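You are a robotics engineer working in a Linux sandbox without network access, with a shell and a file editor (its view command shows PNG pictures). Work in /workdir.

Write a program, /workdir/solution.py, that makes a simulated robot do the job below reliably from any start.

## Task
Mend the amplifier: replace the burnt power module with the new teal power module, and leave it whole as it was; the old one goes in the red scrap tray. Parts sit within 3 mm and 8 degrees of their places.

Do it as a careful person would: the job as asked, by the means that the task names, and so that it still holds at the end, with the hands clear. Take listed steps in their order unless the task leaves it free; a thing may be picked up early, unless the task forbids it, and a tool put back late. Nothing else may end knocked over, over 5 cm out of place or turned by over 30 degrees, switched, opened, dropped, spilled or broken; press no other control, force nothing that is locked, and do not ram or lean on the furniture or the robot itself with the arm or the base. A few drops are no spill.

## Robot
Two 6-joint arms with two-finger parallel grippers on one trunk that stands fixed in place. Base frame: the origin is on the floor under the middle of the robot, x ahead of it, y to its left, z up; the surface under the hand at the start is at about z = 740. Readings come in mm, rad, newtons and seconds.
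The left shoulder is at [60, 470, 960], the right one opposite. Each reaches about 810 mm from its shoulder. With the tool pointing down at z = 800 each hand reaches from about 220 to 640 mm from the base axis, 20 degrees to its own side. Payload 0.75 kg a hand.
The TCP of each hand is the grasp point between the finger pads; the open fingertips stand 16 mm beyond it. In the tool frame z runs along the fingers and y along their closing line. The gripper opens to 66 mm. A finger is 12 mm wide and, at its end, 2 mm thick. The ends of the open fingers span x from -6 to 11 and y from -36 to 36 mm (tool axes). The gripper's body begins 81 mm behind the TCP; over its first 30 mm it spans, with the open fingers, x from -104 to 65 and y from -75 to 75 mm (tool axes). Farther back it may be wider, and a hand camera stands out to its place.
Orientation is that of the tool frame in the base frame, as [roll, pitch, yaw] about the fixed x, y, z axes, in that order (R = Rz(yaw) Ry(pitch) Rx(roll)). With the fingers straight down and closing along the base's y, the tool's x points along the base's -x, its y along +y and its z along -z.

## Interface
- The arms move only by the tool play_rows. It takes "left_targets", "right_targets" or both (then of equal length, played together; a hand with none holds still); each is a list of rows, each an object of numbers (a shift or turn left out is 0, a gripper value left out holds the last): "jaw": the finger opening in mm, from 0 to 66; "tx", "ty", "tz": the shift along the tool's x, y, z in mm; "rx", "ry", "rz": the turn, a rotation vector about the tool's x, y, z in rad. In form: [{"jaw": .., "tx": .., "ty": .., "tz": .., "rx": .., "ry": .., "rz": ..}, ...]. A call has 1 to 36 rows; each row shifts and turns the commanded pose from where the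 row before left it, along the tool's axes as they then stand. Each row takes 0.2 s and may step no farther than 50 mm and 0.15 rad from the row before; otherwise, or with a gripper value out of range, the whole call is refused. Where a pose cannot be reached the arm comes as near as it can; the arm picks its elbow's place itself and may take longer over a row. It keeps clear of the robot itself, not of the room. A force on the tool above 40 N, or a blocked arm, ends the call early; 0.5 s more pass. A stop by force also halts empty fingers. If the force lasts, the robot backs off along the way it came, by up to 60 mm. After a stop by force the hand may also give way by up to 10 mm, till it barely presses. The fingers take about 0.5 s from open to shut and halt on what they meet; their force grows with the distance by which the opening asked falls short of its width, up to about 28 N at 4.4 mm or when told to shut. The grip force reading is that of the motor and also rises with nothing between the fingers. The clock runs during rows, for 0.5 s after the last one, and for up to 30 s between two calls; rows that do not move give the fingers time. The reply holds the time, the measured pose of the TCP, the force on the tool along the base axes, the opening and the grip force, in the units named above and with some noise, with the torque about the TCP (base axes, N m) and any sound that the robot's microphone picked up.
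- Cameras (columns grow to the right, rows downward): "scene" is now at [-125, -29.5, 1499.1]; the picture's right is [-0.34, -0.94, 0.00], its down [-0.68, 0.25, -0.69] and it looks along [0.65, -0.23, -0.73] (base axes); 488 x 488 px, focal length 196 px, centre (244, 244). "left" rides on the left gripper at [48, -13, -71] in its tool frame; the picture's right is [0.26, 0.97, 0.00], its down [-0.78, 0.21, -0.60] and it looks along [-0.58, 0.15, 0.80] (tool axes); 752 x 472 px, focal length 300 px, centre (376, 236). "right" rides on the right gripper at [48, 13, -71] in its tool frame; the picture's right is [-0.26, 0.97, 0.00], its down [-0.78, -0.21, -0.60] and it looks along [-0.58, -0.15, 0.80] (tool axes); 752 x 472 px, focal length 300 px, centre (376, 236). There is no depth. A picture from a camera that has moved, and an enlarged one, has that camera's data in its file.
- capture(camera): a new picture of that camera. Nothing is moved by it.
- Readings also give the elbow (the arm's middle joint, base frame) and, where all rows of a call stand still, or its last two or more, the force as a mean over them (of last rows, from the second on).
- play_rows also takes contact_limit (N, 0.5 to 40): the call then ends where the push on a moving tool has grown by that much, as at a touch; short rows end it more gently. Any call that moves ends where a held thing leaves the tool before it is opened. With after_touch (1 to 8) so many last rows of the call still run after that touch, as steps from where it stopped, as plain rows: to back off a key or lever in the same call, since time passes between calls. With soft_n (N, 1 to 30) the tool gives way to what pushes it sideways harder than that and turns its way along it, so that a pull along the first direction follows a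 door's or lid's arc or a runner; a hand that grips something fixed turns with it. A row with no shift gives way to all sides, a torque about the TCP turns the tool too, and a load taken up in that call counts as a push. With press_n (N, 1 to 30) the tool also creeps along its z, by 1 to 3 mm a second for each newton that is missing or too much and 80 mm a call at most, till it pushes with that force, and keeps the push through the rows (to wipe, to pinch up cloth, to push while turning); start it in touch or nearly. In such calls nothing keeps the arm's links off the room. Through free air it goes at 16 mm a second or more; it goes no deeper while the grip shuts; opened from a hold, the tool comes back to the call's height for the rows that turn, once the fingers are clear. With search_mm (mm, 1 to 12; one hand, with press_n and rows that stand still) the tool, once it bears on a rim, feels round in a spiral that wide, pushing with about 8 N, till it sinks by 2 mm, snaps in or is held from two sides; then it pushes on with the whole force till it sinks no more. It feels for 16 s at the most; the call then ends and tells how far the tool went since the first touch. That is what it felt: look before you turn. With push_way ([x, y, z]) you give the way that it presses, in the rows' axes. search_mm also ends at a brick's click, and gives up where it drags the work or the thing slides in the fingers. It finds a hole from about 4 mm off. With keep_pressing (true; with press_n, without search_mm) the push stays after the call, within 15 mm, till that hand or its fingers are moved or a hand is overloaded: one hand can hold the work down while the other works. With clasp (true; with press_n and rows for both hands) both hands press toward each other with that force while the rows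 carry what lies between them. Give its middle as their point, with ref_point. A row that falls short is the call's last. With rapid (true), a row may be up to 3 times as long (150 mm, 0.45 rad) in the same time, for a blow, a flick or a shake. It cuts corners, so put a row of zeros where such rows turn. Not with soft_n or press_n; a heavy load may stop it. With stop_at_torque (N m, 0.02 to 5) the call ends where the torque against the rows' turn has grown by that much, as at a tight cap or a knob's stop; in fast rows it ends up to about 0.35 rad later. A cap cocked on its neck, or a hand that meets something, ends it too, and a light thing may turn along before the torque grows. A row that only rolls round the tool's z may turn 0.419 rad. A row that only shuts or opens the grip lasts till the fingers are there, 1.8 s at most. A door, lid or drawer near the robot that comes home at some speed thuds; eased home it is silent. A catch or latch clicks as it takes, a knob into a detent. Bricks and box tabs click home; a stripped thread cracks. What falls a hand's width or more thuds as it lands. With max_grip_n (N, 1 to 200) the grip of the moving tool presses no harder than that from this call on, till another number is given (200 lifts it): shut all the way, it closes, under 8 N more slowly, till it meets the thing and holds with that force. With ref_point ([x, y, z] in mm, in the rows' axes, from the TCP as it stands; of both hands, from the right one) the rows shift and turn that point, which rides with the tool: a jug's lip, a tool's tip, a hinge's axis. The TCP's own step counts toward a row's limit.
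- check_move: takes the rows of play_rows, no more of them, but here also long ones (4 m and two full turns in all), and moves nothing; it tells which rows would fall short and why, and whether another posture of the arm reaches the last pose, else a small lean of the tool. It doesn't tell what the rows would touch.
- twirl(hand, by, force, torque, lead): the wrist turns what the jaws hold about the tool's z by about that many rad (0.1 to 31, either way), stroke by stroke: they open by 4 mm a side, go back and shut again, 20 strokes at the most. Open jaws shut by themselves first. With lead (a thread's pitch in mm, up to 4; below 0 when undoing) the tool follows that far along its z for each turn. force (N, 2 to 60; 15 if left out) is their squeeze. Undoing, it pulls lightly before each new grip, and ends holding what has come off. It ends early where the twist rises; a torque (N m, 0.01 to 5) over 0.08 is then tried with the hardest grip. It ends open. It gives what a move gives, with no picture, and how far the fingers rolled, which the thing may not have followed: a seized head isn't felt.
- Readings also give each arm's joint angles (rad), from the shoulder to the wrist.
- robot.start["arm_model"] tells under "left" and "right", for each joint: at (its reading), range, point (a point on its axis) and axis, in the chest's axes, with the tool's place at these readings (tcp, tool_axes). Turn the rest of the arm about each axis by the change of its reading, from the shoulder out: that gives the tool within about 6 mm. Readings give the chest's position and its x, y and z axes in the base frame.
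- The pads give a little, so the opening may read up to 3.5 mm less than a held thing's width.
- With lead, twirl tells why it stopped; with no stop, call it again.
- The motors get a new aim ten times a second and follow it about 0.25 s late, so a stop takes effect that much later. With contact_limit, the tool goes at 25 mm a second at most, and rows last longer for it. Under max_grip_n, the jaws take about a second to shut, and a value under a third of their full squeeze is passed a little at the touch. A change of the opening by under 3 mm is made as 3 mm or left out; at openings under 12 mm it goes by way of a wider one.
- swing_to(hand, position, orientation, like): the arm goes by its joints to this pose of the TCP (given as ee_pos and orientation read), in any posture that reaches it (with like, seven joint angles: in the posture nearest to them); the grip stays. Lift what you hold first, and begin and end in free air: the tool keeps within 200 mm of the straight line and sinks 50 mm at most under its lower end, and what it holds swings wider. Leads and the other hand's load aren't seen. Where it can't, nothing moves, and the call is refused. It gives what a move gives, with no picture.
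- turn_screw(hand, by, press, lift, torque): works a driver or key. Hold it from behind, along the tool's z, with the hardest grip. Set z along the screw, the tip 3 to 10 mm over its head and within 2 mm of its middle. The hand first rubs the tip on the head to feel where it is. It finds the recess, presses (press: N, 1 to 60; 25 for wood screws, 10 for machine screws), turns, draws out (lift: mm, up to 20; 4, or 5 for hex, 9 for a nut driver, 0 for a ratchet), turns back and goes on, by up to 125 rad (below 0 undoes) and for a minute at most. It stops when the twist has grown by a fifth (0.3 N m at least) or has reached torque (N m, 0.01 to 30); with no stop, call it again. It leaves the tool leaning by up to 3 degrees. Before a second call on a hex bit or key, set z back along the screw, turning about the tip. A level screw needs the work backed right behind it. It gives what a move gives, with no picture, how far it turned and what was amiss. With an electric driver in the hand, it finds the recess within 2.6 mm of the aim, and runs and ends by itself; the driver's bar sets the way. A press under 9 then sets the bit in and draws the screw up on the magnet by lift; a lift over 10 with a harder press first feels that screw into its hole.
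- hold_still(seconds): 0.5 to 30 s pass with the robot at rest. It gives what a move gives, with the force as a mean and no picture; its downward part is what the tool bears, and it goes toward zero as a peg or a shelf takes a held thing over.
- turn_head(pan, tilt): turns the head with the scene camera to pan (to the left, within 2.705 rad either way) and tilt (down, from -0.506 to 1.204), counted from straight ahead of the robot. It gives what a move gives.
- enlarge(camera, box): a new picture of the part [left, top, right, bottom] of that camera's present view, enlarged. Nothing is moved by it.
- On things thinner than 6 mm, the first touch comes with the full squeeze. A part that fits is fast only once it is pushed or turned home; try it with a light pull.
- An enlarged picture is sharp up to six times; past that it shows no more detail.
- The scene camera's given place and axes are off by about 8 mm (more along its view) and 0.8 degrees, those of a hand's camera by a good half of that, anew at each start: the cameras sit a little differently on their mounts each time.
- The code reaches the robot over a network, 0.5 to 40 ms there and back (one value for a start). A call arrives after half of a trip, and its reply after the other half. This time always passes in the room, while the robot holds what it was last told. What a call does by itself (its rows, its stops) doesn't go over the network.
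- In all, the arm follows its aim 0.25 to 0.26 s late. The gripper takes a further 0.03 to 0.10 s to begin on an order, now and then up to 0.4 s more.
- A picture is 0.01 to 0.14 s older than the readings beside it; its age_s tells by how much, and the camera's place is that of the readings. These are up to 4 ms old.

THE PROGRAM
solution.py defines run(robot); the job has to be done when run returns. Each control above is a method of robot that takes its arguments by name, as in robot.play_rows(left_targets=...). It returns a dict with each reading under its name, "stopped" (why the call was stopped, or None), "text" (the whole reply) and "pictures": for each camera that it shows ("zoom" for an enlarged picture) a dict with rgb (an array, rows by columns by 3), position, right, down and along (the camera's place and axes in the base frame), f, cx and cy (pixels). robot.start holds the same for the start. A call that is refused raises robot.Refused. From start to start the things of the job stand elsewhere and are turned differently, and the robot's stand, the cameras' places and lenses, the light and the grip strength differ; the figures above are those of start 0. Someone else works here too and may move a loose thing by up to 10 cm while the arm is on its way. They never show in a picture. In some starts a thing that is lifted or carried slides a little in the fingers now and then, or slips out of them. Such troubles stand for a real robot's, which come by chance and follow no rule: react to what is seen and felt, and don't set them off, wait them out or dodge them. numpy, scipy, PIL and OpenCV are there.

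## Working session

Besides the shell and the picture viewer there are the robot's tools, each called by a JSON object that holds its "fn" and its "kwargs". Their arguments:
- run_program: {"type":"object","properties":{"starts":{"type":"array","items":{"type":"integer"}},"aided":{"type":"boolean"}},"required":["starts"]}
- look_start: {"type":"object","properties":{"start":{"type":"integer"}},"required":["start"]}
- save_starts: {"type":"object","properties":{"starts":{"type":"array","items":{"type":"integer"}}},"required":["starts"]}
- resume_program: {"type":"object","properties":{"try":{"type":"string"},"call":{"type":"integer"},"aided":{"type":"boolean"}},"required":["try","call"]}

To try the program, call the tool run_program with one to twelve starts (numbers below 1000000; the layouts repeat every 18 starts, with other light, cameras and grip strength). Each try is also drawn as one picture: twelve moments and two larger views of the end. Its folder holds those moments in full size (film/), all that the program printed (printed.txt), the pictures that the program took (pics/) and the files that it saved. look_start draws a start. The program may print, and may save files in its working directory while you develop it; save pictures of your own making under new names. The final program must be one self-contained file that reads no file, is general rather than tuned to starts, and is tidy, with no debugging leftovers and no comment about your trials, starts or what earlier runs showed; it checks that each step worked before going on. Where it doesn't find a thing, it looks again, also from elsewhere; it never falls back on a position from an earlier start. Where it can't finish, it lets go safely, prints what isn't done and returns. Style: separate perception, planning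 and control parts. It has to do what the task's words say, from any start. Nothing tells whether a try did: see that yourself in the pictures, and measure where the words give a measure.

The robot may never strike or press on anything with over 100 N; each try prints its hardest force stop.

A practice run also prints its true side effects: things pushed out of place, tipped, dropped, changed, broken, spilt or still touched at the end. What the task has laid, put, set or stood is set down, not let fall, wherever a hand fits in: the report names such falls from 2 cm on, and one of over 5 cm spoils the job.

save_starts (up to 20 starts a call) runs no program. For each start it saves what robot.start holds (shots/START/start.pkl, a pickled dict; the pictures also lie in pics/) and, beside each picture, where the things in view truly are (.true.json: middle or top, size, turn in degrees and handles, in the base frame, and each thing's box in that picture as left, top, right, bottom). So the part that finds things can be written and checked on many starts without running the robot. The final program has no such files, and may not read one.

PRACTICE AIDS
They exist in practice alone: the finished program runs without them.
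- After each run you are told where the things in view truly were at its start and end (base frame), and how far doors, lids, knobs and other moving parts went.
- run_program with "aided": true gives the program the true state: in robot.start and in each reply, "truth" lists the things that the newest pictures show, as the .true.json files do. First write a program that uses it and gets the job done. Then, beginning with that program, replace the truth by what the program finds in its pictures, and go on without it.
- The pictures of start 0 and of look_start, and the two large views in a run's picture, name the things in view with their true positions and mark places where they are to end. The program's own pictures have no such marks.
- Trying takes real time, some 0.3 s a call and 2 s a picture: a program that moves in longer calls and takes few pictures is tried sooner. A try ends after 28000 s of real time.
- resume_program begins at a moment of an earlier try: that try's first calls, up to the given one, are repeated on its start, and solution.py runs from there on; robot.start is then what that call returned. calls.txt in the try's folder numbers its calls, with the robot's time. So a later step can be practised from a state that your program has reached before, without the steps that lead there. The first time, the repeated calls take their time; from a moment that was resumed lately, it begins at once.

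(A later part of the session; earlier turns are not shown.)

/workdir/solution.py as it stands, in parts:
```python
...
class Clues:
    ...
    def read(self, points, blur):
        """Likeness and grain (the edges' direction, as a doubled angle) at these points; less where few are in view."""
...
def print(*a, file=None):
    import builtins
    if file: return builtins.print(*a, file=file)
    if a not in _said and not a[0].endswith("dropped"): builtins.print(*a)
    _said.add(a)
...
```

```bash
cd /workdir; cp -r src tmp/src_ctx13b; python3 build.py clean; cat > dev/lint.py <<'E'
import ast,re,collections
s=open('/workdir/solution.py').read(); t=ast.parse(s)
use=collections.Counter()
for n in ast.walk(t):
    if isinstance(n,ast.Name) and isinstance(n.ctx,ast.Load): use[n.id]+=1
    if isinstance(n,ast.Attribute) and isinstance(n.ctx,ast.Load): use[n.attr]+=1
for n in ast.walk(t):
    if isinstance(n,(ast.FunctionDef,ast.ClassDef)) and not use[n.name] and not n.name.startswith('__'): print('unused def',n.name)
    if isinstance(n,ast.Name) and isinstance(n.ctx,ast.Store) and not use[n.id] and n.id!='_': print('unused name',n.id,n.lineno)
    if isinstance(n,ast.Attribute) and isinstance(n.ctx,ast.Store) and not use[n.attr]: print('unused attr',n.attr,n.lineno)
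    if isinstance(n,ast.FunctionDef):
        loc={m.id for m in ast.walk(n) if isinstance(m,ast.Name) and isinstance(m.ctx,ast.Load)}
        for a in n.args.args:
            if a.arg not in loc and a.arg!='self': print('unused arg',n.name,a.arg)
        for m in ast.walk(n):
            if isinstance(m,ast.Name) and isinstance(m.ctx,ast.Store) and m.id not in loc and m.id!='_': print('unused local',n.name,m.id)
L=s.split('\n'); print(len(L),'lines; >120:',sum(len(l)>120 for l in L),'>130:',sum(len(l)>130 for l in L))
E
python3 dev/lint.py; cat src/20_edges.py src/30_shapes.py
```

```text
2092 lines; >120: 22 >130: 0
# ---------------------------------------------------------------------------
# Perception: fitting edge models to pictures
# ---------------------------------------------------------------------------

BRIGHT = np.array([1, 1, 1]) / 3.0     # colour steps across an edge, on log(r, g, b)
BLUE = np.array([-0.5, -1.5, 2.0])
RED = np.array([1.0, -1.0, 0.0])
TEAL = np.array([-1.0, 0.5, 0.5])
GREY = np.array([1.5, -3.0, 1.5])
ANY = np.zeros(3)                      # a step either way


class Picture:
    """One camera picture with its lens data."""

    def __init__(self, data):
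        self.rgb = np.asarray(data["rgb"])
        self.f, self.centre = float(data["f"]), np.array([data["cx"], data["cy"]], float)
        self.size = np.array(self.rgb.shape[1::-1])
        self.pose = np.eye(4)
        axes = np.column_stack([data["right"], data["down"], data["along"]])
        self.pose[:3, :3] = Rotation.from_matrix(axes).as_matrix()
        self.pose[:3, 3] = data["position"]
        self.plain = self.rgb.astype(np.float32)
        self.log = np.log(self.plain + 20)
        self._blurred = {}

    def blurred(self, sigma):
        if sigma not in self._blurred:
            self._blurred[sigma] = cv2.GaussianBlur(self.log, (0, 0), sigma)
        return self._blurred[sigma]

    def project(self, points):
        return self.centre + self.f * points[..., :2] / np.maximum(points[..., 2:], 1.0)

    def rays(self, pixels):
        xy = (np.asarray(pixels, float) - self.centre) / self.f
        return np.concatenate([xy, np.ones_like(xy[..., :1])], -1)

    def inside(self, pixels, margin=3):
        return np.all((pixels > margin) & (pixels < self.size - margin), -1)


def sample(image, pixels):
    """The image's values at these places."""
    places = (pixels.reshape(-1, 2) - 0.5).astype(np.float32)
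    count = len(places)
    places = np.resize(places, (count // 512 + 1, 512, 2))
    values = cv2.remap(image, places, None, cv2.INTER_LINEAR, borderMode=cv2.BORDER_REPLICATE)
    return values.reshape(-1, *image.shape[2:])[:count].reshape(*pixels.shape[:-1], *image.shape[2:])


class Solid:
    """A convex body that hides what is behind it."""

    def __init__(self, points):
        self.points = np.asarray(points, float)
        self.planes = np.unique(ConvexHull(self.points).equations.round(6), axis=0)

    def entry(self, eye, points):
        """The share of the way from the eye to each point that is not blocked by the body."""
        at_eye = self.planes[:, :3] @ eye + self.planes[:, 3]
        rate = (points - eye) @ self.planes[:, :3].T
        cross = -at_eye / np.where(np.abs(rate) < 1e-9, 1e-9, rate)
        enter = np.where(rate <= -1e-9, cross, 0).max(-1, initial=0)
        leave = np.where(rate > -1e-9, cross, 1).min(-1, initial=1)
        return np.where(enter < leave, enter, 1)

    def hides(self, eye, points):
        return self.entry(eye, points) < 1


def block(low, high):
    return Solid(corners(low, high))


class Shape:
    """A thing as its visible edges: points, each with the edge's direction, the side on which
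    its colour step falls, and the way that it has to face the camera, if any.
    Echoes are shifts after which many of the edges match again."""

    def __init__(self, step, echoes=()):
        self.step, self.echoes = step, echoes
        self.data = np.zeros((0, 5, 3))
        self.solids = []

    def _add(self, *columns):
        rows = np.stack(np.broadcast_arrays(*[np.asarray(c, float) for c in columns]), 1)
        self.data = np.concatenate([self.data, rows])

    def line(self, a, b, side, colour, facing=(0, 0, 0)):
        a, b = np.asarray(a, float), np.asarray(b, float)
        count = max(2, round(np.linalg.norm(b - a) / self.step))
        self._add(a + np.outer((np.arange(count) + 0.5) / count, b - a), unit(b - a), side, colour, facing)

    def rectangle(self, half_x, half_y, z, colour, corner=1.0):
        for s in (-1, 1):
            self.line((s * half_x, corner - half_y, z), (s * half_x, half_y - corner, z), s * EX, colour)
            self.line((corner - half_x, s * half_y, z), (half_x - corner, s * half_y, z), s * EY, colour)

    def circle(self, middle, radius, colour):
        angles = np.linspace(0, 2 * np.pi, max(12, round(2 * np.pi * radius / self.step)), endpoint=False)
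        out = np.column_stack([np.cos(angles), np.sin(angles), 0 * angles])
        self._add(middle + radius * out, np.cross(EZ, out), out, colour, (0, 0, 0))

    def visible(self, seen, screens=()):
        """The edge points in view when the thing has the pose `seen` in the camera's frame.
        Screens are (solids, pose in the camera's frame) of other things."""
        to_eye = unit(inverse(seen)[:3, 3] - self.data[:, 0])
        keep = self._turned_to(to_eye) & (carry(seen, self.data[:, 0])[:, 2] > 15)
        rows, points = self.data[keep], (self.data[:, 0] + 0.6 * to_eye)[keep]
        hidden = np.zeros(len(rows), bool)
        for solids, at in [(self.solids, seen), *screens]:
            eye, there = inverse(at)[:3, 3], carry(inverse(at) @ seen, points)
            for solid in solids:
                hidden |= solid.hides(eye, there)
        return rows[~hidden]

    def _turned_to(self, to_eye):
        facing = self.data[:, 4]
        return (np.sum(facing * to_eye, 1) > 0.08) | ~facing.any(1)


class Outline(Shape):
    """Boxes with bevelled edges as their outlines, from whichever side they are seen."""

    def box(self, low, high, bevel, colour):
        insets = bevel * (1 - np.eye(3))
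        faces = [corners(np.add(low, inset), np.subtract(high, inset)) for inset in insets]
        hull = ConvexHull(np.vstack(faces))
        for face, k in np.ndindex(hull.neighbors.shape):
            shown, hidden = hull.equations[[face, hull.neighbors[face, k]], :3]
            a, b = hull.points[np.delete(hull.simplices[face], k)]
            if shown @ hidden < 0.99 and np.linalg.norm(b - a) > 3:
                self.line(a, b, hidden, colour, shown)
        self.solids.append(block(np.add(low, bevel), np.subtract(high, bevel)))

    def _turned_to(self, to_eye):
        return super()._turned_to(to_eye) & (np.sum(self.data[:, 2] * to_eye, 1) < 0)


def project_edges(picture, rows, turn, shift):
    """Places and normals in the picture (towards the falling side), for one pose or many."""
    points, along, side = (rows[:, k] @ np.swapaxes(turn, -1, -2) for k in range(3))
    points = points + shift[..., None, :]
    ray = points[..., :2] / np.maximum(points[..., 2:], 1.0)
    along, side = (v[..., :2] - ray * v[..., 2:] for v in (along, side))
    normal = unit(np.stack([-along[..., 1], along[..., 0]], -1))
    normal *= np.where(np.sum(normal * side, -1, keepdims=True) < 0, -1, 1)
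    return points, picture.centre + picture.f * ray, normal


def step_strength(fall, colour):
    return np.where(colour.any(-1), np.sum(fall * colour, -1), np.abs(fall).max(-1) * 0.7)


def find_edges(picture, pixels, normal, colour, reach):
    """For each model point, how far along its normal the edge lies, and how clear that is."""
    pitch = max(0.5, reach / 12)
    gap = max(2, round(1.0 / pitch))
    steps = np.arange(-round(reach / pitch) - gap - 2, round(reach / pitch) + gap + 3) * pitch
    tangent = normal[:, ::-1] * (1, -1)
    line = pixels[:, None] + steps[None, :, None] * normal[:, None]
    comb = np.stack([line + k * tangent[:, None] for k in (-2, 0, 2)])
    profile = sample(picture.log if pitch < 1 else picture.blurred(round(pitch)), comb).mean(0)
    strength = step_strength(profile[:, :-2 * gap] - profile[:, 2 * gap:], colour[:, None])
    offsets = steps[gap:-gap]
    peak = np.zeros(strength.shape, bool)
    peak[:, 2:-2] = (strength[:, 2:-2] >= strength[:, 1:-3]) & (strength[:, 2:-2] > strength[:, 3:-1])
    merit = np.tanh(strength / 0.35) * np.exp(-0.5 * (offsets / (0.7 * reach)) ** 2) * peak
    best = np.clip(merit.argmax(1), 2, len(offsets) - 3)
    index = np.arange(len(best))
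    clear = np.clip((strength[index, best] - 0.03) / 0.12, 0, 1) * peak[index, best]
    if pitch >= 1:
        return offsets[best], clear
    profile = sample(picture.plain, comb).mean(0)
    fall = profile[:, :-2 * gap] - profile[:, 2 * gap:]
    near = best[:, None] + np.arange(-2, 3)
    height = np.sum(fall[index[:, None], near] * unit(fall[index, best])[:, None], -1)
    slope, bend = height @ (np.arange(-2, 3) / 10), height @ (np.array([2, -1, -2, -1, 2]) / 7)
    return offsets[best] + pitch * np.clip(-slope / np.minimum(bend, -1e-3), -2, 2), clear


class Fit:
    """A pose in the camera's frame, the share of visible model points that lie on an edge, and their number."""

    def __init__(self, seen, share=0.0, count=0):
        self.seen, self.share, self.count = seen, float(share), count

    def merit(self):
        return self.share * np.sqrt(self.count)


def refine(views, seen, prior, sigma, screens=(), reaches=(12, 8, 5, 3, 3)):
    """Move the pose `seen` till the model lies on the pictures' edges.
    Views are (picture, shape), all taken from one place."""
    share, count = 0.0, 0
    for reach in reaches:
        found = []
        for picture, shape in views:
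            rows = shape.visible(seen, screens)
            _, pixels, normal = project_edges(picture, rows, seen[:3, :3], seen[:3, 3])
            keep = picture.inside(pixels, reach + 2)
            if keep.any():
                offset, clear = find_edges(picture, pixels[keep], normal[keep], rows[keep, 3], reach)
                target = (pixels[keep] + offset[:, None] * normal[keep] - picture.centre) / picture.f
                found.append((rows[keep, 0], normal[keep], target, clear, np.full(len(clear), picture.f)))
        if sum(len(part[0]) for part in found) < 12:
            return Fit(seen)
        local, normal, target, clear, focal = map(np.concatenate, zip(*found))
        for _ in range(4):
            points = carry(seen, local)
            ray = points[:, :2] / points[:, 2:]
            miss = focal * np.sum((target - ray) * normal, 1)
            pull = np.column_stack([normal, -np.sum(normal * ray, 1)]) * (focal / points[:, 2])[:, None] @ seen[:3, :3]
            jacobian = np.hstack([pull, np.cross(local, pull)])
            scale = reach / 4
            weight = clear / (1 + (miss / scale) ** 2) ** 2 / scale ** 2 * min(1.0, 100 / len(miss))
            step = np.linalg.solve(jacobian.T * weight @ jacobian + np.diag(sigma ** -2),
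                                   jacobian.T @ (weight * miss) - six(inverse(prior) @ seen) / sigma ** 2)
            seen = seen @ pose(step[:3], step[3:])
        count = len(miss)
        share = np.mean(np.minimum(2 * clear, 1) * (np.abs(miss) < 1.3))
    return Fit(seen, share, count)


def coarse_scores(picture, rows, poses, blur):
    """How well each of many poses lies on the blurred picture's edges."""
    _, pixels, normal = project_edges(picture, rows, poses[:, :3, :3], poses[:, :3, 3])
    image = picture.blurred(blur)
    fall = sample(image, pixels - 1.3 * blur * normal) - sample(image, pixels + 1.3 * blur * normal)
    return np.mean(np.tanh(step_strength(fall, rows[:, 3]) / 0.4) * picture.inside(pixels), 1)


def search(picture, shape, guesses, sigma, screens=(), blur=4, tries=6):
    """The best fit among many guessed poses, of which the first is the likeliest."""
    rows = shape.visible(guesses[0], screens)
    if len(rows) < 12:
        return Fit(guesses[0])
    rows = rows[np.linspace(0, len(rows) - 1, min(len(rows), 120)).astype(int)]
    scores = coarse_scores(picture, rows, guesses, blur)
    starts = [0, *np.argsort(-scores)[:tries]]
    reaches = (3 * blur, 2 * blur, 5, 3, 3)
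    fits = [refine([(picture, shape)], guesses[k], guesses[k], sigma, screens, reaches) for k in starts]
    best = max(fits, key=Fit.merit)
    for echo in shape.echoes * 3:
        guess = best.seen @ pose(echo)
        best = max(best, refine([(picture, shape)], guess, guess, sigma, screens, (5, 3, 3)), key=Fit.merit)
    return best


def scatter(sigma, count, seed=0):
    """Small random poses with this spread; the first is no change."""
    draws = np.random.default_rng(seed).normal(size=(count, 6)) * sigma
    draws[0] = 0
    return many_poses(draws[:, :3], Rotation.from_rotvec(draws[:, 3:]))
# ---------------------------------------------------------------------------
# Perception: the shapes of the things
# ---------------------------------------------------------------------------

BODY, PLUG = ((-16, -22, -13.3), (16, 22, -0.3)), ((-4, -11.9, -20.3), (4, 11.9, -13.3))     # of a module


def finger_shape(opening):
    """The fingers in the tool's frame: their outlines as the hand camera sees them."""
    shape = Shape(1.5)
    for s in (-1, 1):
        tip, ridge, near, far, heel = (np.array([x, s * (y + opening / 2), z]) for x, y, z in (
            (8.55, 3.4, 12.4), (13.4, 13.35, -11), (4.8, 0, 16), (-2.1, 0, 16), (-18.65, 4.6, -30)))
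        shape.line(tip, ridge, s * EY + EZ, -BRIGHT)
        shape.line(near, far, -s * EY, -BRIGHT)
        shape.line(far + 0.05 * (heel - far), heel, -s * EY, -BRIGHT)
    return shape


@functools.lru_cache(maxsize=None)
def finger_solids(opening):
    blade = [(8.4, -0.6, 16.6), (8.4, 2.8, 16.6), (-2.7, -0.6, 16.6), (-2.7, 2.8, 16.6),
             (16, 3, -20), (16, 18, -20), (-34, 6.5, -70), (-34, 30, -70), (16, 30, -70), (16, 6.5, -70)]
    knuckle = [(x, y, z) for y in (6, 30) for x, z in ((12, -22), (19, -28), (24, -35), (26, -44), (24, -70), (0, -70))]
    return [Solid([(x, s * (y + opening / 2), z) for x, y, z in part]) for s in (-1, 1) for part in (blade, knuckle)]


def lid_shape():
    """Origin: the middle of the lid's top face."""
    shape = Shape(3)
    for s in (-1, 1):
        shape.line((s * 60, -81, 0), (s * 60, 81, 0), s * EX, BLUE, -s * EX)
        shape.line((-53, s * 88.1, 0), (53, s * 88.1, 0), s * EY, BLUE, -s * EY)
        shape.line((s * 59.6, -81, 0), (s * 59.6, 81, 0), s * EX, BRIGHT, s * EX)
        shape.line((-53, s * 87.4, 0), (53, s * 87.4, 0), s * EY, BRIGHT, s * EY)
        for k, e in itertools.product(range(6), (-1, 1)):
            y = s * (47.95 + 6 * k)
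            shape.line((e * 42.1, y - 0.8, 0.47), (e * 42.1, y + 0.8, 0.47), e * EX, -BRIGHT)
            if k in (0, 5):
                shape.line((-40, y + e * 1.5, 0.47), (40, y + e * 1.5, 0.47), e * EY, -BRIGHT)
        shape.line((s * 7, -32, 22.8), (s * 7, 32, 22.8), s * EX + EZ / 2, -BRIGHT, -s * EX + EZ / 4)
        shape.line((-4.5, s * 35.7, 23.5), (4.5, s * 35.7, 23.5), s * EY, -BRIGHT, -s * EY)
        shape.line((-5, s * 33.9, 0), (5, s * 33.9, 0), s * EY, -BRIGHT, s * EY)
    shape.solids = [block((-6, -35, 15), (6, 35, 22)), block((-5.5, 26, 0), (5.5, 33.5, 15)),
                    block((-5.5, -33.5, 0), (5.5, -26, 15))]
    return shape


def case_shape():
    """The open amplifier. Origin: the middle of its rim."""
    shape = Shape(3)
    for s in (-1, 1):
        shape.line((s * 60, -81, 0), (s * 60, 81, 0), s * EX, BLUE, -s * EX)
        shape.line((-53, s * 88, 0), (53, s * 88, 0), s * EY, BLUE, -s * EY)
        shape.line((s * 59.75, -81, 0), (s * 59.75, 81, 0), s * EX, ANY, s * EX)
        shape.line((-53, s * 87.65, 0), (53, s * 87.65, 0), s * EY, BRIGHT, s * EY)
        shape.line((s * 57, -80, 0), (s * 57, 80, 0), -s * EX, BRIGHT)
        shape.line((-52, s * 85, 0), (52, s * 85, 0), -s * EY, BRIGHT)
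    return shape


def sink_shape():
    """Origin: the middle of the heat sink's underside. It mirrors what is round it."""
    shape = Shape(1.0, echoes=(6.3 * EX, -6.3 * EX))
    for s in (-1, 1):
        side, end = s * EX - EZ, s * EY - EZ
        shape.line((-18.5, s * 38.1, 4), (18.5, s * 38.1, 4), s * EY, ANY)
        shape.line((-18.5, s * 38, 0), (18.5, s * 38, 0), s * EY, ANY, end)
        shape.line((s * 20, -36.5, 0), (s * 20, 36.5, 0), -EZ, ANY, side)
        shape.line((s * 19.85, -21, 20), (s * 19.85, 21, 20), s * EX, ANY, -s * EX)
        shape.line((s * 19.85, -21, 20), (s * 19.85, 21, 20), EZ, ANY, side)
        for e in (-1, 1):
            shape.line((e * 20.05, s * 24, 4), (e * 20.05, s * 36.5, 4), e * EX, ANY)
            shape.line((s * 19.85, e * 23, 5), (s * 19.85, e * 23, 19), e * EY, ANY, side)
            shape.circle((0, s * 31.1, 2 + 2 * e), 2.7, ANY)
    shape.step = 7
    for s, k in itertools.product((-1, 1), range(-3, 4)):
        shape.line((6.29 * k + s * 0.95, -21, 20), (6.29 * k + s * 0.95, 21, 20), s * EX, ANY, EZ)
    shape.solids = [block((-19.9, -22.9, 4), (19.9, 22.9, 19.5)), block((-19.4, -37.4, 0.6), (19.4, 37.4, 3.4))]
    return shape


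def new_module_shape():
    """Origin: the middle of the white label on top."""
    shape = Shape(1.2)
    for s in (-1, 1):
        for colour, way in ((-TEAL, 1), (ANY, -1)):     # at a slant the teal border behind the label is hidden
            shape.line((s * 15, -19.5, 0), (s * 15, 19.5, 0), s * EX, colour, way * (s * EX + 1.2 * EZ))
            shape.line((-13.5, s * 21, 0), (13.5, s * 21, 0), s * EY, colour, way * (s * EY + 1.2 * EZ))
        shape.line((s * 16, -20, -12.3), (s * 16, 20, -12.3), -EZ, TEAL, s * EX)
        shape.line((-14, s * 22, -12.3), (14, s * 22, -12.3), -EZ, TEAL, s * EY)
    return shape


def old_module_shape():
    """Origin: the middle of the scorched label on top."""
    shape = Shape(1.2)
    shape.rectangle(15, 21, 0, BRIGHT, 1.5)
    return shape


def fallen_module_shape(colour):
    """A module seen from the side or from below."""
    shape = Outline(1.2)
    shape.box(*BODY, 1.0, colour)
    shape.step = 0.7
    shape.box(*PLUG, 0.4, -BRIGHT)
    return shape


def skin_shape():
    """Points on a module's faces, at which its colour is read."""
    shape = Shape(2)
    shape.rectangle(13, 19, 0, ANY)
    shape.rectangle(13, 19, -13.3, ANY)
    shape.rectangle(16, 22, -6, ANY, 14)
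    shape.solids = [block(np.add(BODY[0], 0.1), np.subtract(BODY[1], 0.1))]
    return shape


def tray_shape():
    """The tray's outline on the mat. Origin: the middle of its rim."""
    shape = Shape(3)
    for s, (z, near) in itertools.product((-1, 1), ((0, -1), (-25, 1))):
        down = EZ * (z < 0)
        shape.line((s * 50, -48, z), (s * 50, 48, z), s * EX - down, RED, near * s * EX)
        shape.line((-38, s * 60, z), (38, s * 60, z), s * EY - down, RED, near * s * EY)
    return shape


def carrier_shape():
    """Origin: the middle of its top."""
    shape = Shape(3)
    shape.rectangle(28, 35, 0, GREY, 7)
    return shape
```

```bash
cd /workdir; cat src/40_view.py src/42_tumbled.py
```

```text
# ---------------------------------------------------------------------------
# Perception: finding things
# ---------------------------------------------------------------------------

CELL = 2.5                  # of top views
PAPER = (0.2, 0.12, 0.11)   # its tint
LIKELY, SURE, CERTAIN = 0.53, 0.7, 0.88     # shares of a model's edges that are seen
SKIN = skin_shape()
BENCH = ((200, -630), (660, 170))   # where things may lie
REACH = 140                         # how far round a guessed place a thing is looked for


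def tints(rgb):
    log = np.log(rgb + 8.0)
    return log[..., [0, 2]] - log[..., 1:2]


def likeness(thing, colours):
    """From 0 to 1, how well these tints suit the thing; if it has none of its own, any but the mat's do."""
    likes = [np.exp(-0.5 * (np.linalg.norm(colours - tint[:2], axis=-1) / tint[2]) ** 4) for tint in thing.tints]
    return np.max(likes, 0) if likes else np.linalg.norm(colours, axis=-1) > 0.15


def mat_tint(picture):
    """The commonest tint of a picture's lighter parts; greenish ones count for more."""
    green = picture.plain[..., 1]
    values = tints(picture.plain)[green > 0.6 * np.percentile(green, 80)]
    counts, reds, blues = np.histogram2d(*values.T, bins=60, range=[(-0.7, 0.5), (-0.9, 0.3)])
    counts = cv2.GaussianBlur(counts, (0, 0), 1) * np.exp(-4 * (reds[1:, None] + blues[1:]))
    red, blue = np.unravel_index(counts.argmax(), counts.shape)
    return np.median(values[np.abs(values - (reds[red], blues[blue])).max(1) < 0.07], 0)


@functools.lru_cache(maxsize=None)
def outline_kernel(half_x, half_y, yaw):
    """Rewards the inside of a turned rectangle and punishes a band round it."""
    reach = int((np.hypot(half_x, half_y) + 12) / CELL)
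    x, y = np.mgrid[-reach:reach + 1, -reach:reach + 1] * CELL
    out = np.maximum(abs(x * np.cos(yaw) + y * np.sin(yaw)) - half_x, abs(y * np.cos(yaw) - x * np.sin(yaw)) - half_y)
    inside, band = out < 0, (out > 1) & (out < 10)
    return (inside / inside.sum() - band / band.sum()).astype(np.float32)


class View:
    """A picture, its camera's pose in the room, the mat's tint in it, and what hides parts of it."""

    def __init__(self, picture, place, mat, screens=()):
        self.picture, self.place, self.mat, self.screens = picture, place, mat, list(screens)

    def hide(self, poses, but=None):
        """Let the things in these poses hide what is behind them."""
        self.screens += [(thing.solids, inverse(self.place) @ at) for thing, at in poses.items() if thing is not but]

    def locate(self, thing, guess, slack, trust=None):
        """Fit a thing near a guessed pose in the room, which may be off by `slack`."""
        prior = inverse(self.place) @ guess
        pixels = self.picture.f * slack[0] / max(np.linalg.norm(prior[:3, 3]), 50)
        blur = int(np.clip(round(pixels / 4), 2, 6))
        trust = 2 * slack if trust is None else trust
        shape = thing.shape_from(inverse(prior)[:3, 3])
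        fit = search(self.picture, shape, prior @ scatter(slack, 2500), trust, self.screens, blur)
        fit.pose = self.place @ fit.seen
        if thing.is_module and not self.has_colour(thing, fit.seen):
            fit.share = 0.0
        in_view = fit.count / max(1, len(shape.visible(fit.seen)))
        fit.sure = fit.share > SURE and in_view > 0.2
        fit.clear = fit.sure and in_view > 0.45
        fit.certain = fit.clear and fit.share > CERTAIN
        fit.rank = fit.share + fit.sure + fit.clear * (1.2 if shape is thing.fallen else 1)
        return fit

    def has_colour(self, module, seen):
        """The burnt module is brown all over, the new one nowhere; and its label is not teal like the rest of it."""
        points = SKIN.visible(seen, self.screens)[:, 0]
        red, blue = (tints(sample(self.picture.plain, self.picture.project(carry(seen, points)))) - self.mat).T
        label = red[points[:, 2] == 0]
        return 2 * np.sum((red - blue > 0.17) == (module is OLD)) > len(points) and np.sum(label < -0.35) <= 0.7 * len(label)

    def tints(self, rgb):
        """Less the mat's; glare counts as white."""
        return np.where((rgb[..., :1] > 245) & (rgb[..., 1:2] > 200), PALE[:2], tints(rgb) - self.mat)

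    def top_view(self, height, area):
        """A grid over an area of a level plane: its points, their tints, and which of them are in view."""
        (x0, y0), (x1, y1) = area
        x, y = np.mgrid[x0:x1:CELL, y0:y1:CELL]
        points = np.stack([x, y, np.full_like(x, height)], -1)
        local = carry(inverse(self.place), points)
        pixels = self.picture.project(local)
        seen = self.picture.inside(pixels, 1) & (local[..., 2] > 10)
        for solids, at in self.screens:
            for solid in solids:
                seen &= ~solid.hides(inverse(at)[:3, 3], carry(inverse(at), local))
        return points, self.tints(sample(cv2.GaussianBlur(self.picture.plain, (0, 0), 0.8), pixels)), seen

    def candidates(self, thing, height, area, count):
        """Level poses at which the colours match the thing's outline, the likeliest first."""
        border = np.hypot(*thing.half) + 10
        points, colours, seen = self.top_view(height, (np.subtract(area[0], border), np.add(area[1], border)))
        like = np.where(seen, likeness(thing, colours), 0.3).astype(np.float32)
        yaws = np.radians(np.arange(-90, 90, 7.5))
        scores = np.array([cv2.filter2D(like, -1, outline_kernel(*thing.half, yaw)) for yaw in yaws])
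        best = scores.max(0) * np.all((points[..., :2] > area[0]) & (points[..., :2] < area[1]), -1)
        for _ in range(count):
            cell = np.unravel_index(best.argmax(), best.shape)
            if best[cell] < 0.25:
                return
            yield flat(*points[cell], yaws[scores[(slice(None), *cell)].argmax()])
            best[np.linalg.norm(points - points[cell], axis=-1) < 1.5 * min(thing.half)] = 0

    def sightings(self, thing, area):
        """Fits of the upright thing wherever in this area the colours suggest it, the best first."""
        fits = []
        for height in thing.levels:
            for guess in self.candidates(thing, height, area, 5):
                fit = self.locate(thing, guess, spread((5, 5, 4), (1.5, 1.5, 5)), spread((15, 15, 12), (3, 3, 15)))
                if abs(fit.pose[2, 3] - height) < 0.08 * np.linalg.norm(fit.seen[:3, 3]) + 10:
                    fit.level = height
                    fits.append(fit)
                    if fit.certain:
                        break
        return sorted(fits, key=lambda fit: -fit.rank)

    def places(self, thing):
        """Rough places of the thing anywhere on the bench, with the height taken as known; the likeliest first."""
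        eye = self.place[:3, 3]
        for fit in self.sightings(thing, BENCH):
            ray = fit.pose[:3, 3] - eye
            yield flat(*(eye + ray * (fit.level - eye[2]) / ray[2]), wrap(yaw_of(fit.pose), np.pi))

    def near_fit(self, thing, guess, slack=None):
        if slack is None:
            slack = spread(3, (1.5, 1.5, 3)) if thing.seat else spread((3, 3, 0.7), (0.25, 0.25, 3))
        return self.locate(thing, guess, slack, 3 * slack)

    def best_fit(self, thing, guess, slack=None):
        """A sure fit of the thing at the guessed pose, else round it; None if there is none."""
        fits = [self.near_fit(thing, guess, slack)]
        if not fits[0].certain:
            fits += self.sightings(thing, (guess[:2, 3] - REACH, guess[:2, 3] + REACH))
        return max((fit for fit in fits if fit.sure), key=lambda fit: fit.rank, default=None)

    def spot(self, thing, guess, slack=None):
        """The pose of that fit, the same way round as the guess."""
        fit = self.best_fit(thing, guess, slack)
        return fit and twin_near(fit.pose, guess)

    def recognise(self, thing, was, slack=None):
        """Likewise for a thing that was just measured. A toppled one shows less, which is enough if it has not moved."""
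        fit = self.near_fit(thing, was, slack)
        unmoved = fit.share > LIKELY and tilt_of(was) > thing.askew and is_near(fit.pose, was, 2.5, 4)
        return twin_near(fit.pose, was) if fit.sure or unmoved else None

    def bare_mat(self):
        """A grid over the bench: where it shows bare mat, and where the dark grey robot or its load is in the way."""
        points, colours, seen = self.top_view(TABLE, BENCH)
        colours = cv2.medianBlur(colours.astype(np.float32), 3)
        bare = seen & (np.linalg.norm(colours, axis=-1) < 0.13)
        light = sample(self.picture.plain[..., 1], self.picture.project(carry(inverse(self.place), points)))
        robot = (np.linalg.norm(colours - PALE[:2], axis=-1) < 0.12) & (light < 0.65 * np.median(light[bare]))
        robot = cv2.morphologyEx((robot | ~seen).astype(np.uint8), cv2.MORPH_OPEN, np.ones((3, 3)))
        return points, bare, cv2.dilate(robot, np.ones((9, 9))) > 0

    def backdrop(self, area):
        """The two ends of the foot of a large pale thing that stands behind the work, if there is one."""
        points, colours, seen = self.top_view(TABLE, area)
        pale = seen & (np.linalg.norm(colours - PAPER[:2], axis=-1) < PAPER[2])
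        _, labels, stats, _ = cv2.connectedComponentsWithStats(pale.astype(np.uint8))
        far = [k for k in np.unique(labels[-12:]) if k and stats[k, cv2.CC_STAT_WIDTH] * CELL > 120]
        if not far:
            return None
        cells = points[np.isin(labels, far)][:, :2]
        hull = ConvexHull(cells)
        ends = cells[hull.simplices[hull.equations[:, 0] < -0.8]]
        lengths = np.linalg.norm(ends[:, 0] - ends[:, 1], axis=1)
        if not len(ends) or lengths.max() < 60:
            return None
        first, last = sorted(ends[lengths.argmax()], key=lambda end: end[1])
        along = unit(last - first)
        front = cells[(cells - first) @ (along[1], -along[0]) < 25]
        return first + along * ((front - first) @ along).min(), first + along * ((front - first) @ along).max()


def is_plain(fit, guess):
    """Whether one view is enough: the fit is clear, and two of certain, level and as expected."""
    return fit.clear and sum(map(int, (fit.certain, tilt_of(fit.pose) < 0.08, is_near(fit.pose, guess, 15, 10)))) >= 2
# ---------------------------------------------------------------------------
# Perception: finding a part that has tumbled
# ---------------------------------------------------------------------------

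TURNS = Rotation.random(200, random_state=0)
SIDES = -TURNS.as_matrix()[:, 2]    # the side that each of these turns shows to a camera
FAR = 2000.0
# Rounds of the search: the pictures' blur, the size of a step in mm, and how many poses are kept
STAGES = ((6, 4, 900), (6, 3, 600), (4, 3, 400), (4, 2, 300), (3, 2, 200), (3, 1.5, 150),
          (2, 1, 100), (2, 1, 80), (1.5, 0.7, 60), (1.5, 0.5, 50))


@functools.lru_cache(maxsize=None)
def aspects(thing):
    """For each side of a thing: points on the edges that it shows, with their directions, and points on its faces."""
    inner = np.random.default_rng(0).uniform(thing.corners.min(0), thing.corners.max(0), (500, 3))
    inner = inner[np.any([solid.hides(FAR * EZ, inner) & solid.hides(-FAR * EZ, inner) for solid in thing.solids], 0)][:24]
    edges, faces = [], []
    for side, seen in zip(SIDES, many_poses(170 * EZ, TURNS)):
        rows, eye = thing.shape_from(side).visible(seen), 300 * side
        edges.append(rows[np.linspace(0, len(rows) - 1, 64).astype(int), :2])
        faces.append(eye + (inner - eye) * np.min([solid.entry(eye, inner) for solid in thing.solids], 0)[:, None])
    return np.array(edges, np.float32), np.array(faces, np.float32)


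class Clues:
    """What a view tells of any pose of a part: do edges run as its own would, and has its top the right colour?"""

    def __init__(self, view, thing, backdrops):
        self.view, self.thing, self.maps = view, thing, {}
        behind = self.depths([([block(*box)], inverse(view.place) @ at) for at, box in backdrops])
        self.depth = np.minimum(self.depths(view.screens), behind)
        self.like = np.where(behind < FAR, -0.1, likeness(thing, view.tints(view.picture.plain)) - 0.4).astype(np.float32)
        down, right = np.gradient(view.picture.blurred(0.8), axis=(0, 1))
        self.grain = self.capped(np.dstack([(right ** 2 - down ** 2).mean(-1), (2 * right * down).mean(-1)]), 0.0025)

    @staticmethod
    def capped(field, knee):
        return field / (np.linalg.norm(field, axis=-1, keepdims=True) + knee)

    def depths(self, screens):
        """For each pixel, how far off the nearest of these screens is."""
        picture = self.view.picture
        ends = FAR * picture.rays(np.dstack(np.meshgrid(*(np.arange(1.5, size, 3) for size in picture.size))))
        share = np.ones(ends.shape[:2], np.float32)
        for solids, at in screens:
            for solid in solids:
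                share = np.minimum(share, solid.entry(inverse(at)[:3, 3], carry(inverse(at), ends)))
        return cv2.resize(FAR * share.astype(np.float32), picture.size.tolist(), interpolation=cv2.INTER_NEAREST)

    def read(self, points, blur):
        """Likeness and grain (the edges' direction, as a doubled angle) at these points; less where few are in view."""
        if blur not in self.maps:
            grain = self.capped(cv2.GaussianBlur(self.grain, (0, 0), blur), 0.3 / blur)
            self.maps[blur] = np.dstack([self.depth, cv2.GaussianBlur(self.like, (0, 0), blur / 2), grain])
        pixels = self.view.picture.project(points)
        values = sample(self.maps[blur], pixels)
        shown = self.view.picture.inside(pixels) & (points[..., 2] > 15) & (points[..., 2] < values[..., 0] + 3)
        return np.moveaxis(values[..., 1:], -1, 0) * shown / (0.3 + 0.7 * shown.mean(1, keepdims=True))

    def scores(self, poses, blur, edges=True):
        seen = (inverse(self.view.place) @ poses).astype(np.float32)
        turn, shift = np.swapaxes(seen[:, :3, :3], 1, 2), seen[:, None, :3, 3]
        outlines, faces = aspects(self.thing)
        score = 0.8 * self.read(faces[(poses[:, 2, :3] @ SIDES.T).argmax(1)] @ turn + shift, blur)[0].mean(1)
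        if edges:
            rows = outlines[((turn @ seen[:, :3, 3:])[..., 0] @ SIDES.T).argmin(1)]
            points, along = rows[:, :, 0] @ turn + shift, rows[:, :, 1] @ turn
            x, y = np.moveaxis(unit(along[..., :2] * points[..., 2:] - points[..., :2] * along[..., 2:]), -1, 0)
            _, straight, slanting = self.read(points, blur)
            score += np.mean(straight * (y * y - x * x) - slanting * 2 * x * y, 1)
        return score


def heights(thing, poses):
    """How far above the table the thing's lowest corner is in each of these poses."""
    return (poses[:, 2, :3] @ thing.corners.T).min(1) + poses[:, 2, 3] - TABLE


def random_lies(thing, middle, count):
    """Poses round a place: on any face, level or leaning, on the table or above it."""
    draw = np.random.default_rng(0)
    faces = np.radians([(0, 0, 0), (0, 90, 0), (90, 0, 0), (180, 0, 0)])[:1 if thing is LID else 4]
    lean = draw.normal(size=(count, 3)) * (0.4, 0.4, 0) * (draw.random((count, 1)) < 0.7)
    yaw = np.outer(draw.uniform(0, 2 * np.pi, count), EZ)
    lean, yaw, face = map(Rotation.from_rotvec, (lean, yaw, draw.choice(faces, count)))
    poses = many_poses(middle + draw.uniform(-REACH, REACH, (count, 3)), lean * yaw * face)
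    poses[:, 2, 3] += np.maximum(draw.uniform(-50, 65, count), 0) - heights(thing, poses)
    return poses


def tumbled_poses(thing, views, middle, backdrops):
    """Poses round a place that suit all the views, with their scores, the best first.
    The best of many random poses climb towards better ones."""
    clues = [Clues(view, thing, backdrops) for view in views]

    def scores(poses, blur, edges=True):
        parts = np.array_split(poses, len(poses) // 2000 + 1)
        seen = np.concatenate([np.mean([clue.scores(part, blur, edges) for clue in clues], 0) for part in parts])
        return seen + 0.03 * np.minimum(heights(thing, poses) + 2, 0)

    poses = random_lies(thing, middle, 300000)
    for edges, keep in ((False, 10000), (True, 1800)):
        poses = poses[np.argsort(-scores(poses, 6, edges))[:keep]]
    pivot, size = pose(thing.corners.mean(0)), np.hypot(*thing.half)
    for seed, (blur, step, keep) in enumerate(STAGES):
        moves = pivot @ scatter(spread(0.8 * step, np.degrees(step / size)), 20000 // len(poses), seed) @ inverse(pivot)
        merits = scores((poses[:, None] @ moves).reshape(-1, 4, 4), blur).reshape(len(poses), -1)
        order = np.argsort(-merits.max(1))
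        poses, merits = (poses @ moves[merits.argmax(1)])[order], merits.max(1)[order]
        cells = np.c_[(poses @ pivot)[:, :3, 3], size * poses[:, :3, 2], size * np.abs(poses[:, :3, 1])] // 10
        distinct = np.sort(np.unique(cells, axis=0, return_index=True)[1])[:keep]
        poses, merits = poses[distinct], merits[distinct]
    return list(zip(poses, merits))


def confirmed_pose(thing, views, scored):
    """Of the best few of these poses, the one that the views bear out best, closely fitted; None if they bear out none."""
    best, most = None, 0
    for at, score in scored[:10]:
        fits = [view.locate(thing, at, spread(2, 2)) for view in views]
        fits = [fit for fit in fits if fit.sure and is_near(fit.pose, at, 6, 10)]
        support = score + 0.1 * sum(fit.share for fit in fits)
        if any(fit.clear for fit in fits) and score > scored[0][1] - 0.15 and support > most:
            best, most = max(fits, key=Fit.merit).pose, support
    return best
```

```bash
cd /workdir; awk 'length>120 {print FILENAME":"FNR": "$0}' src/*.py
```

```text
src/35_things.py:64:     return ((low, (half_x, half_y, floor - depth)), (low, (wall - half_x, half_y, 0)), (low, (half_x, wall - half_y, 0)),
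src/35_things.py:73: NEW = Thing("the new module", new_module_shape(), tints=(PALE, (-0.8, 0.15, 0.4)), fallen=fallen_module_shape(TEAL), **MODULE)
src/35_things.py:74: OLD = Thing("the burnt module", old_module_shape(), tints=(PALE, (0.42, -0.02, 0.2)), fallen=fallen_module_shape(ANY), **MODULE)
src/40_view.py:79:         return 2 * np.sum((red - blue > 0.17) == (module is OLD)) > len(points) and np.sum(label < -0.35) <= 0.7 * len(label)
src/40_view.py:151:         """Likewise for a thing that was just measured. A toppled one shows less, which is enough if it has not moved."""
src/42_tumbled.py:17:     inner = inner[np.any([solid.hides(FAR * EZ, inner) & solid.hides(-FAR * EZ, inner) for solid in thing.solids], 0)][:24]
src/42_tumbled.py:33:         self.like = np.where(behind < FAR, -0.1, likeness(thing, view.tints(view.picture.plain)) - 0.4).astype(np.float32)
src/42_tumbled.py:118:     """Of the best few of these poses, the one that the views bear out best, closely fitted; None if they bear out none."""
src/45_cameras.py:83:         gaps = [gap(flat(x[6], x[7], height, x[8]), chain.forward(angles + x[:6])[0] @ seen) for angles, seen in sightings]
src/50_chain.py:22:         self.tool = pose(np.add(model["tcp"], chest), Rotation.from_matrix(np.transpose(model["tool_axes"])).as_rotvec())
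src/52_room.py:23:     return np.vstack([wire(solid.points, 5) for solid in finger_solids(opening)] + [wire(corners(*box), 25) for box in GRIPPER])
src/52_room.py:57:         return tilt_of(at) < 0.08 and not self.is_in(part, CASE) and self.clearance(carry(at, body_points(part)), part, False) > 8
src/54_plans.py:51:         middle = min(twins(between(enter, leave, 2)[0]), key=lambda twin: abs(2 * heading(twin) - heading(first) - heading(last)))
src/54_plans.py:112:         cost = abs(lean) / 2 + 3 * (14 - spare) + 20 * (hold.width < 30) + flip * (grasp.fits_case and not thing.is_module)
src/54_plans.py:157:                 and any(can_take(room, chain, thing, shifted(at, shift), grasp, 1, 12) for _, grasp in grasps_of(thing))):
src/54_plans.py:177:     yield from (at for at in places if any(can_take(room, chain, thing, at, sequel, ease=EASY + 3) for sequel in sequels))
src/60_arm.py:77:             poses += between(poses[-1], there, int(max(np.linalg.norm(size[:3]) / 48, np.linalg.norm(size[3:]) / 0.145)) + 1)
src/70_hand.py:30:         """Go straight up into free air. From a steep lean the wrist may have no straight way back, so swing it upright."""
src/70_hand.py:35:             for angles in itertools.islice(plan_upright(self.room, self.chain, self.points, arm.angles + arm.offsets), 1):
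src/80_job.py:10: SURVEY = [pointing_down(place, yaw) for place, yaw in (((290, -250, 980), 20), ((380, -480, 960), 90), ((300, -470, 960), 0))]
src/80_job.py:105:             if TRAY in room.poses and room.is_in(OLD, TRAY):    # if it fell in, it is laid down properly where it can be
src/80_job.py:155:         return [shifted(station, np.array([np.cos(angle), np.sin(angle), 1]) * 15 * (angle > 0)) for station in stations]
```

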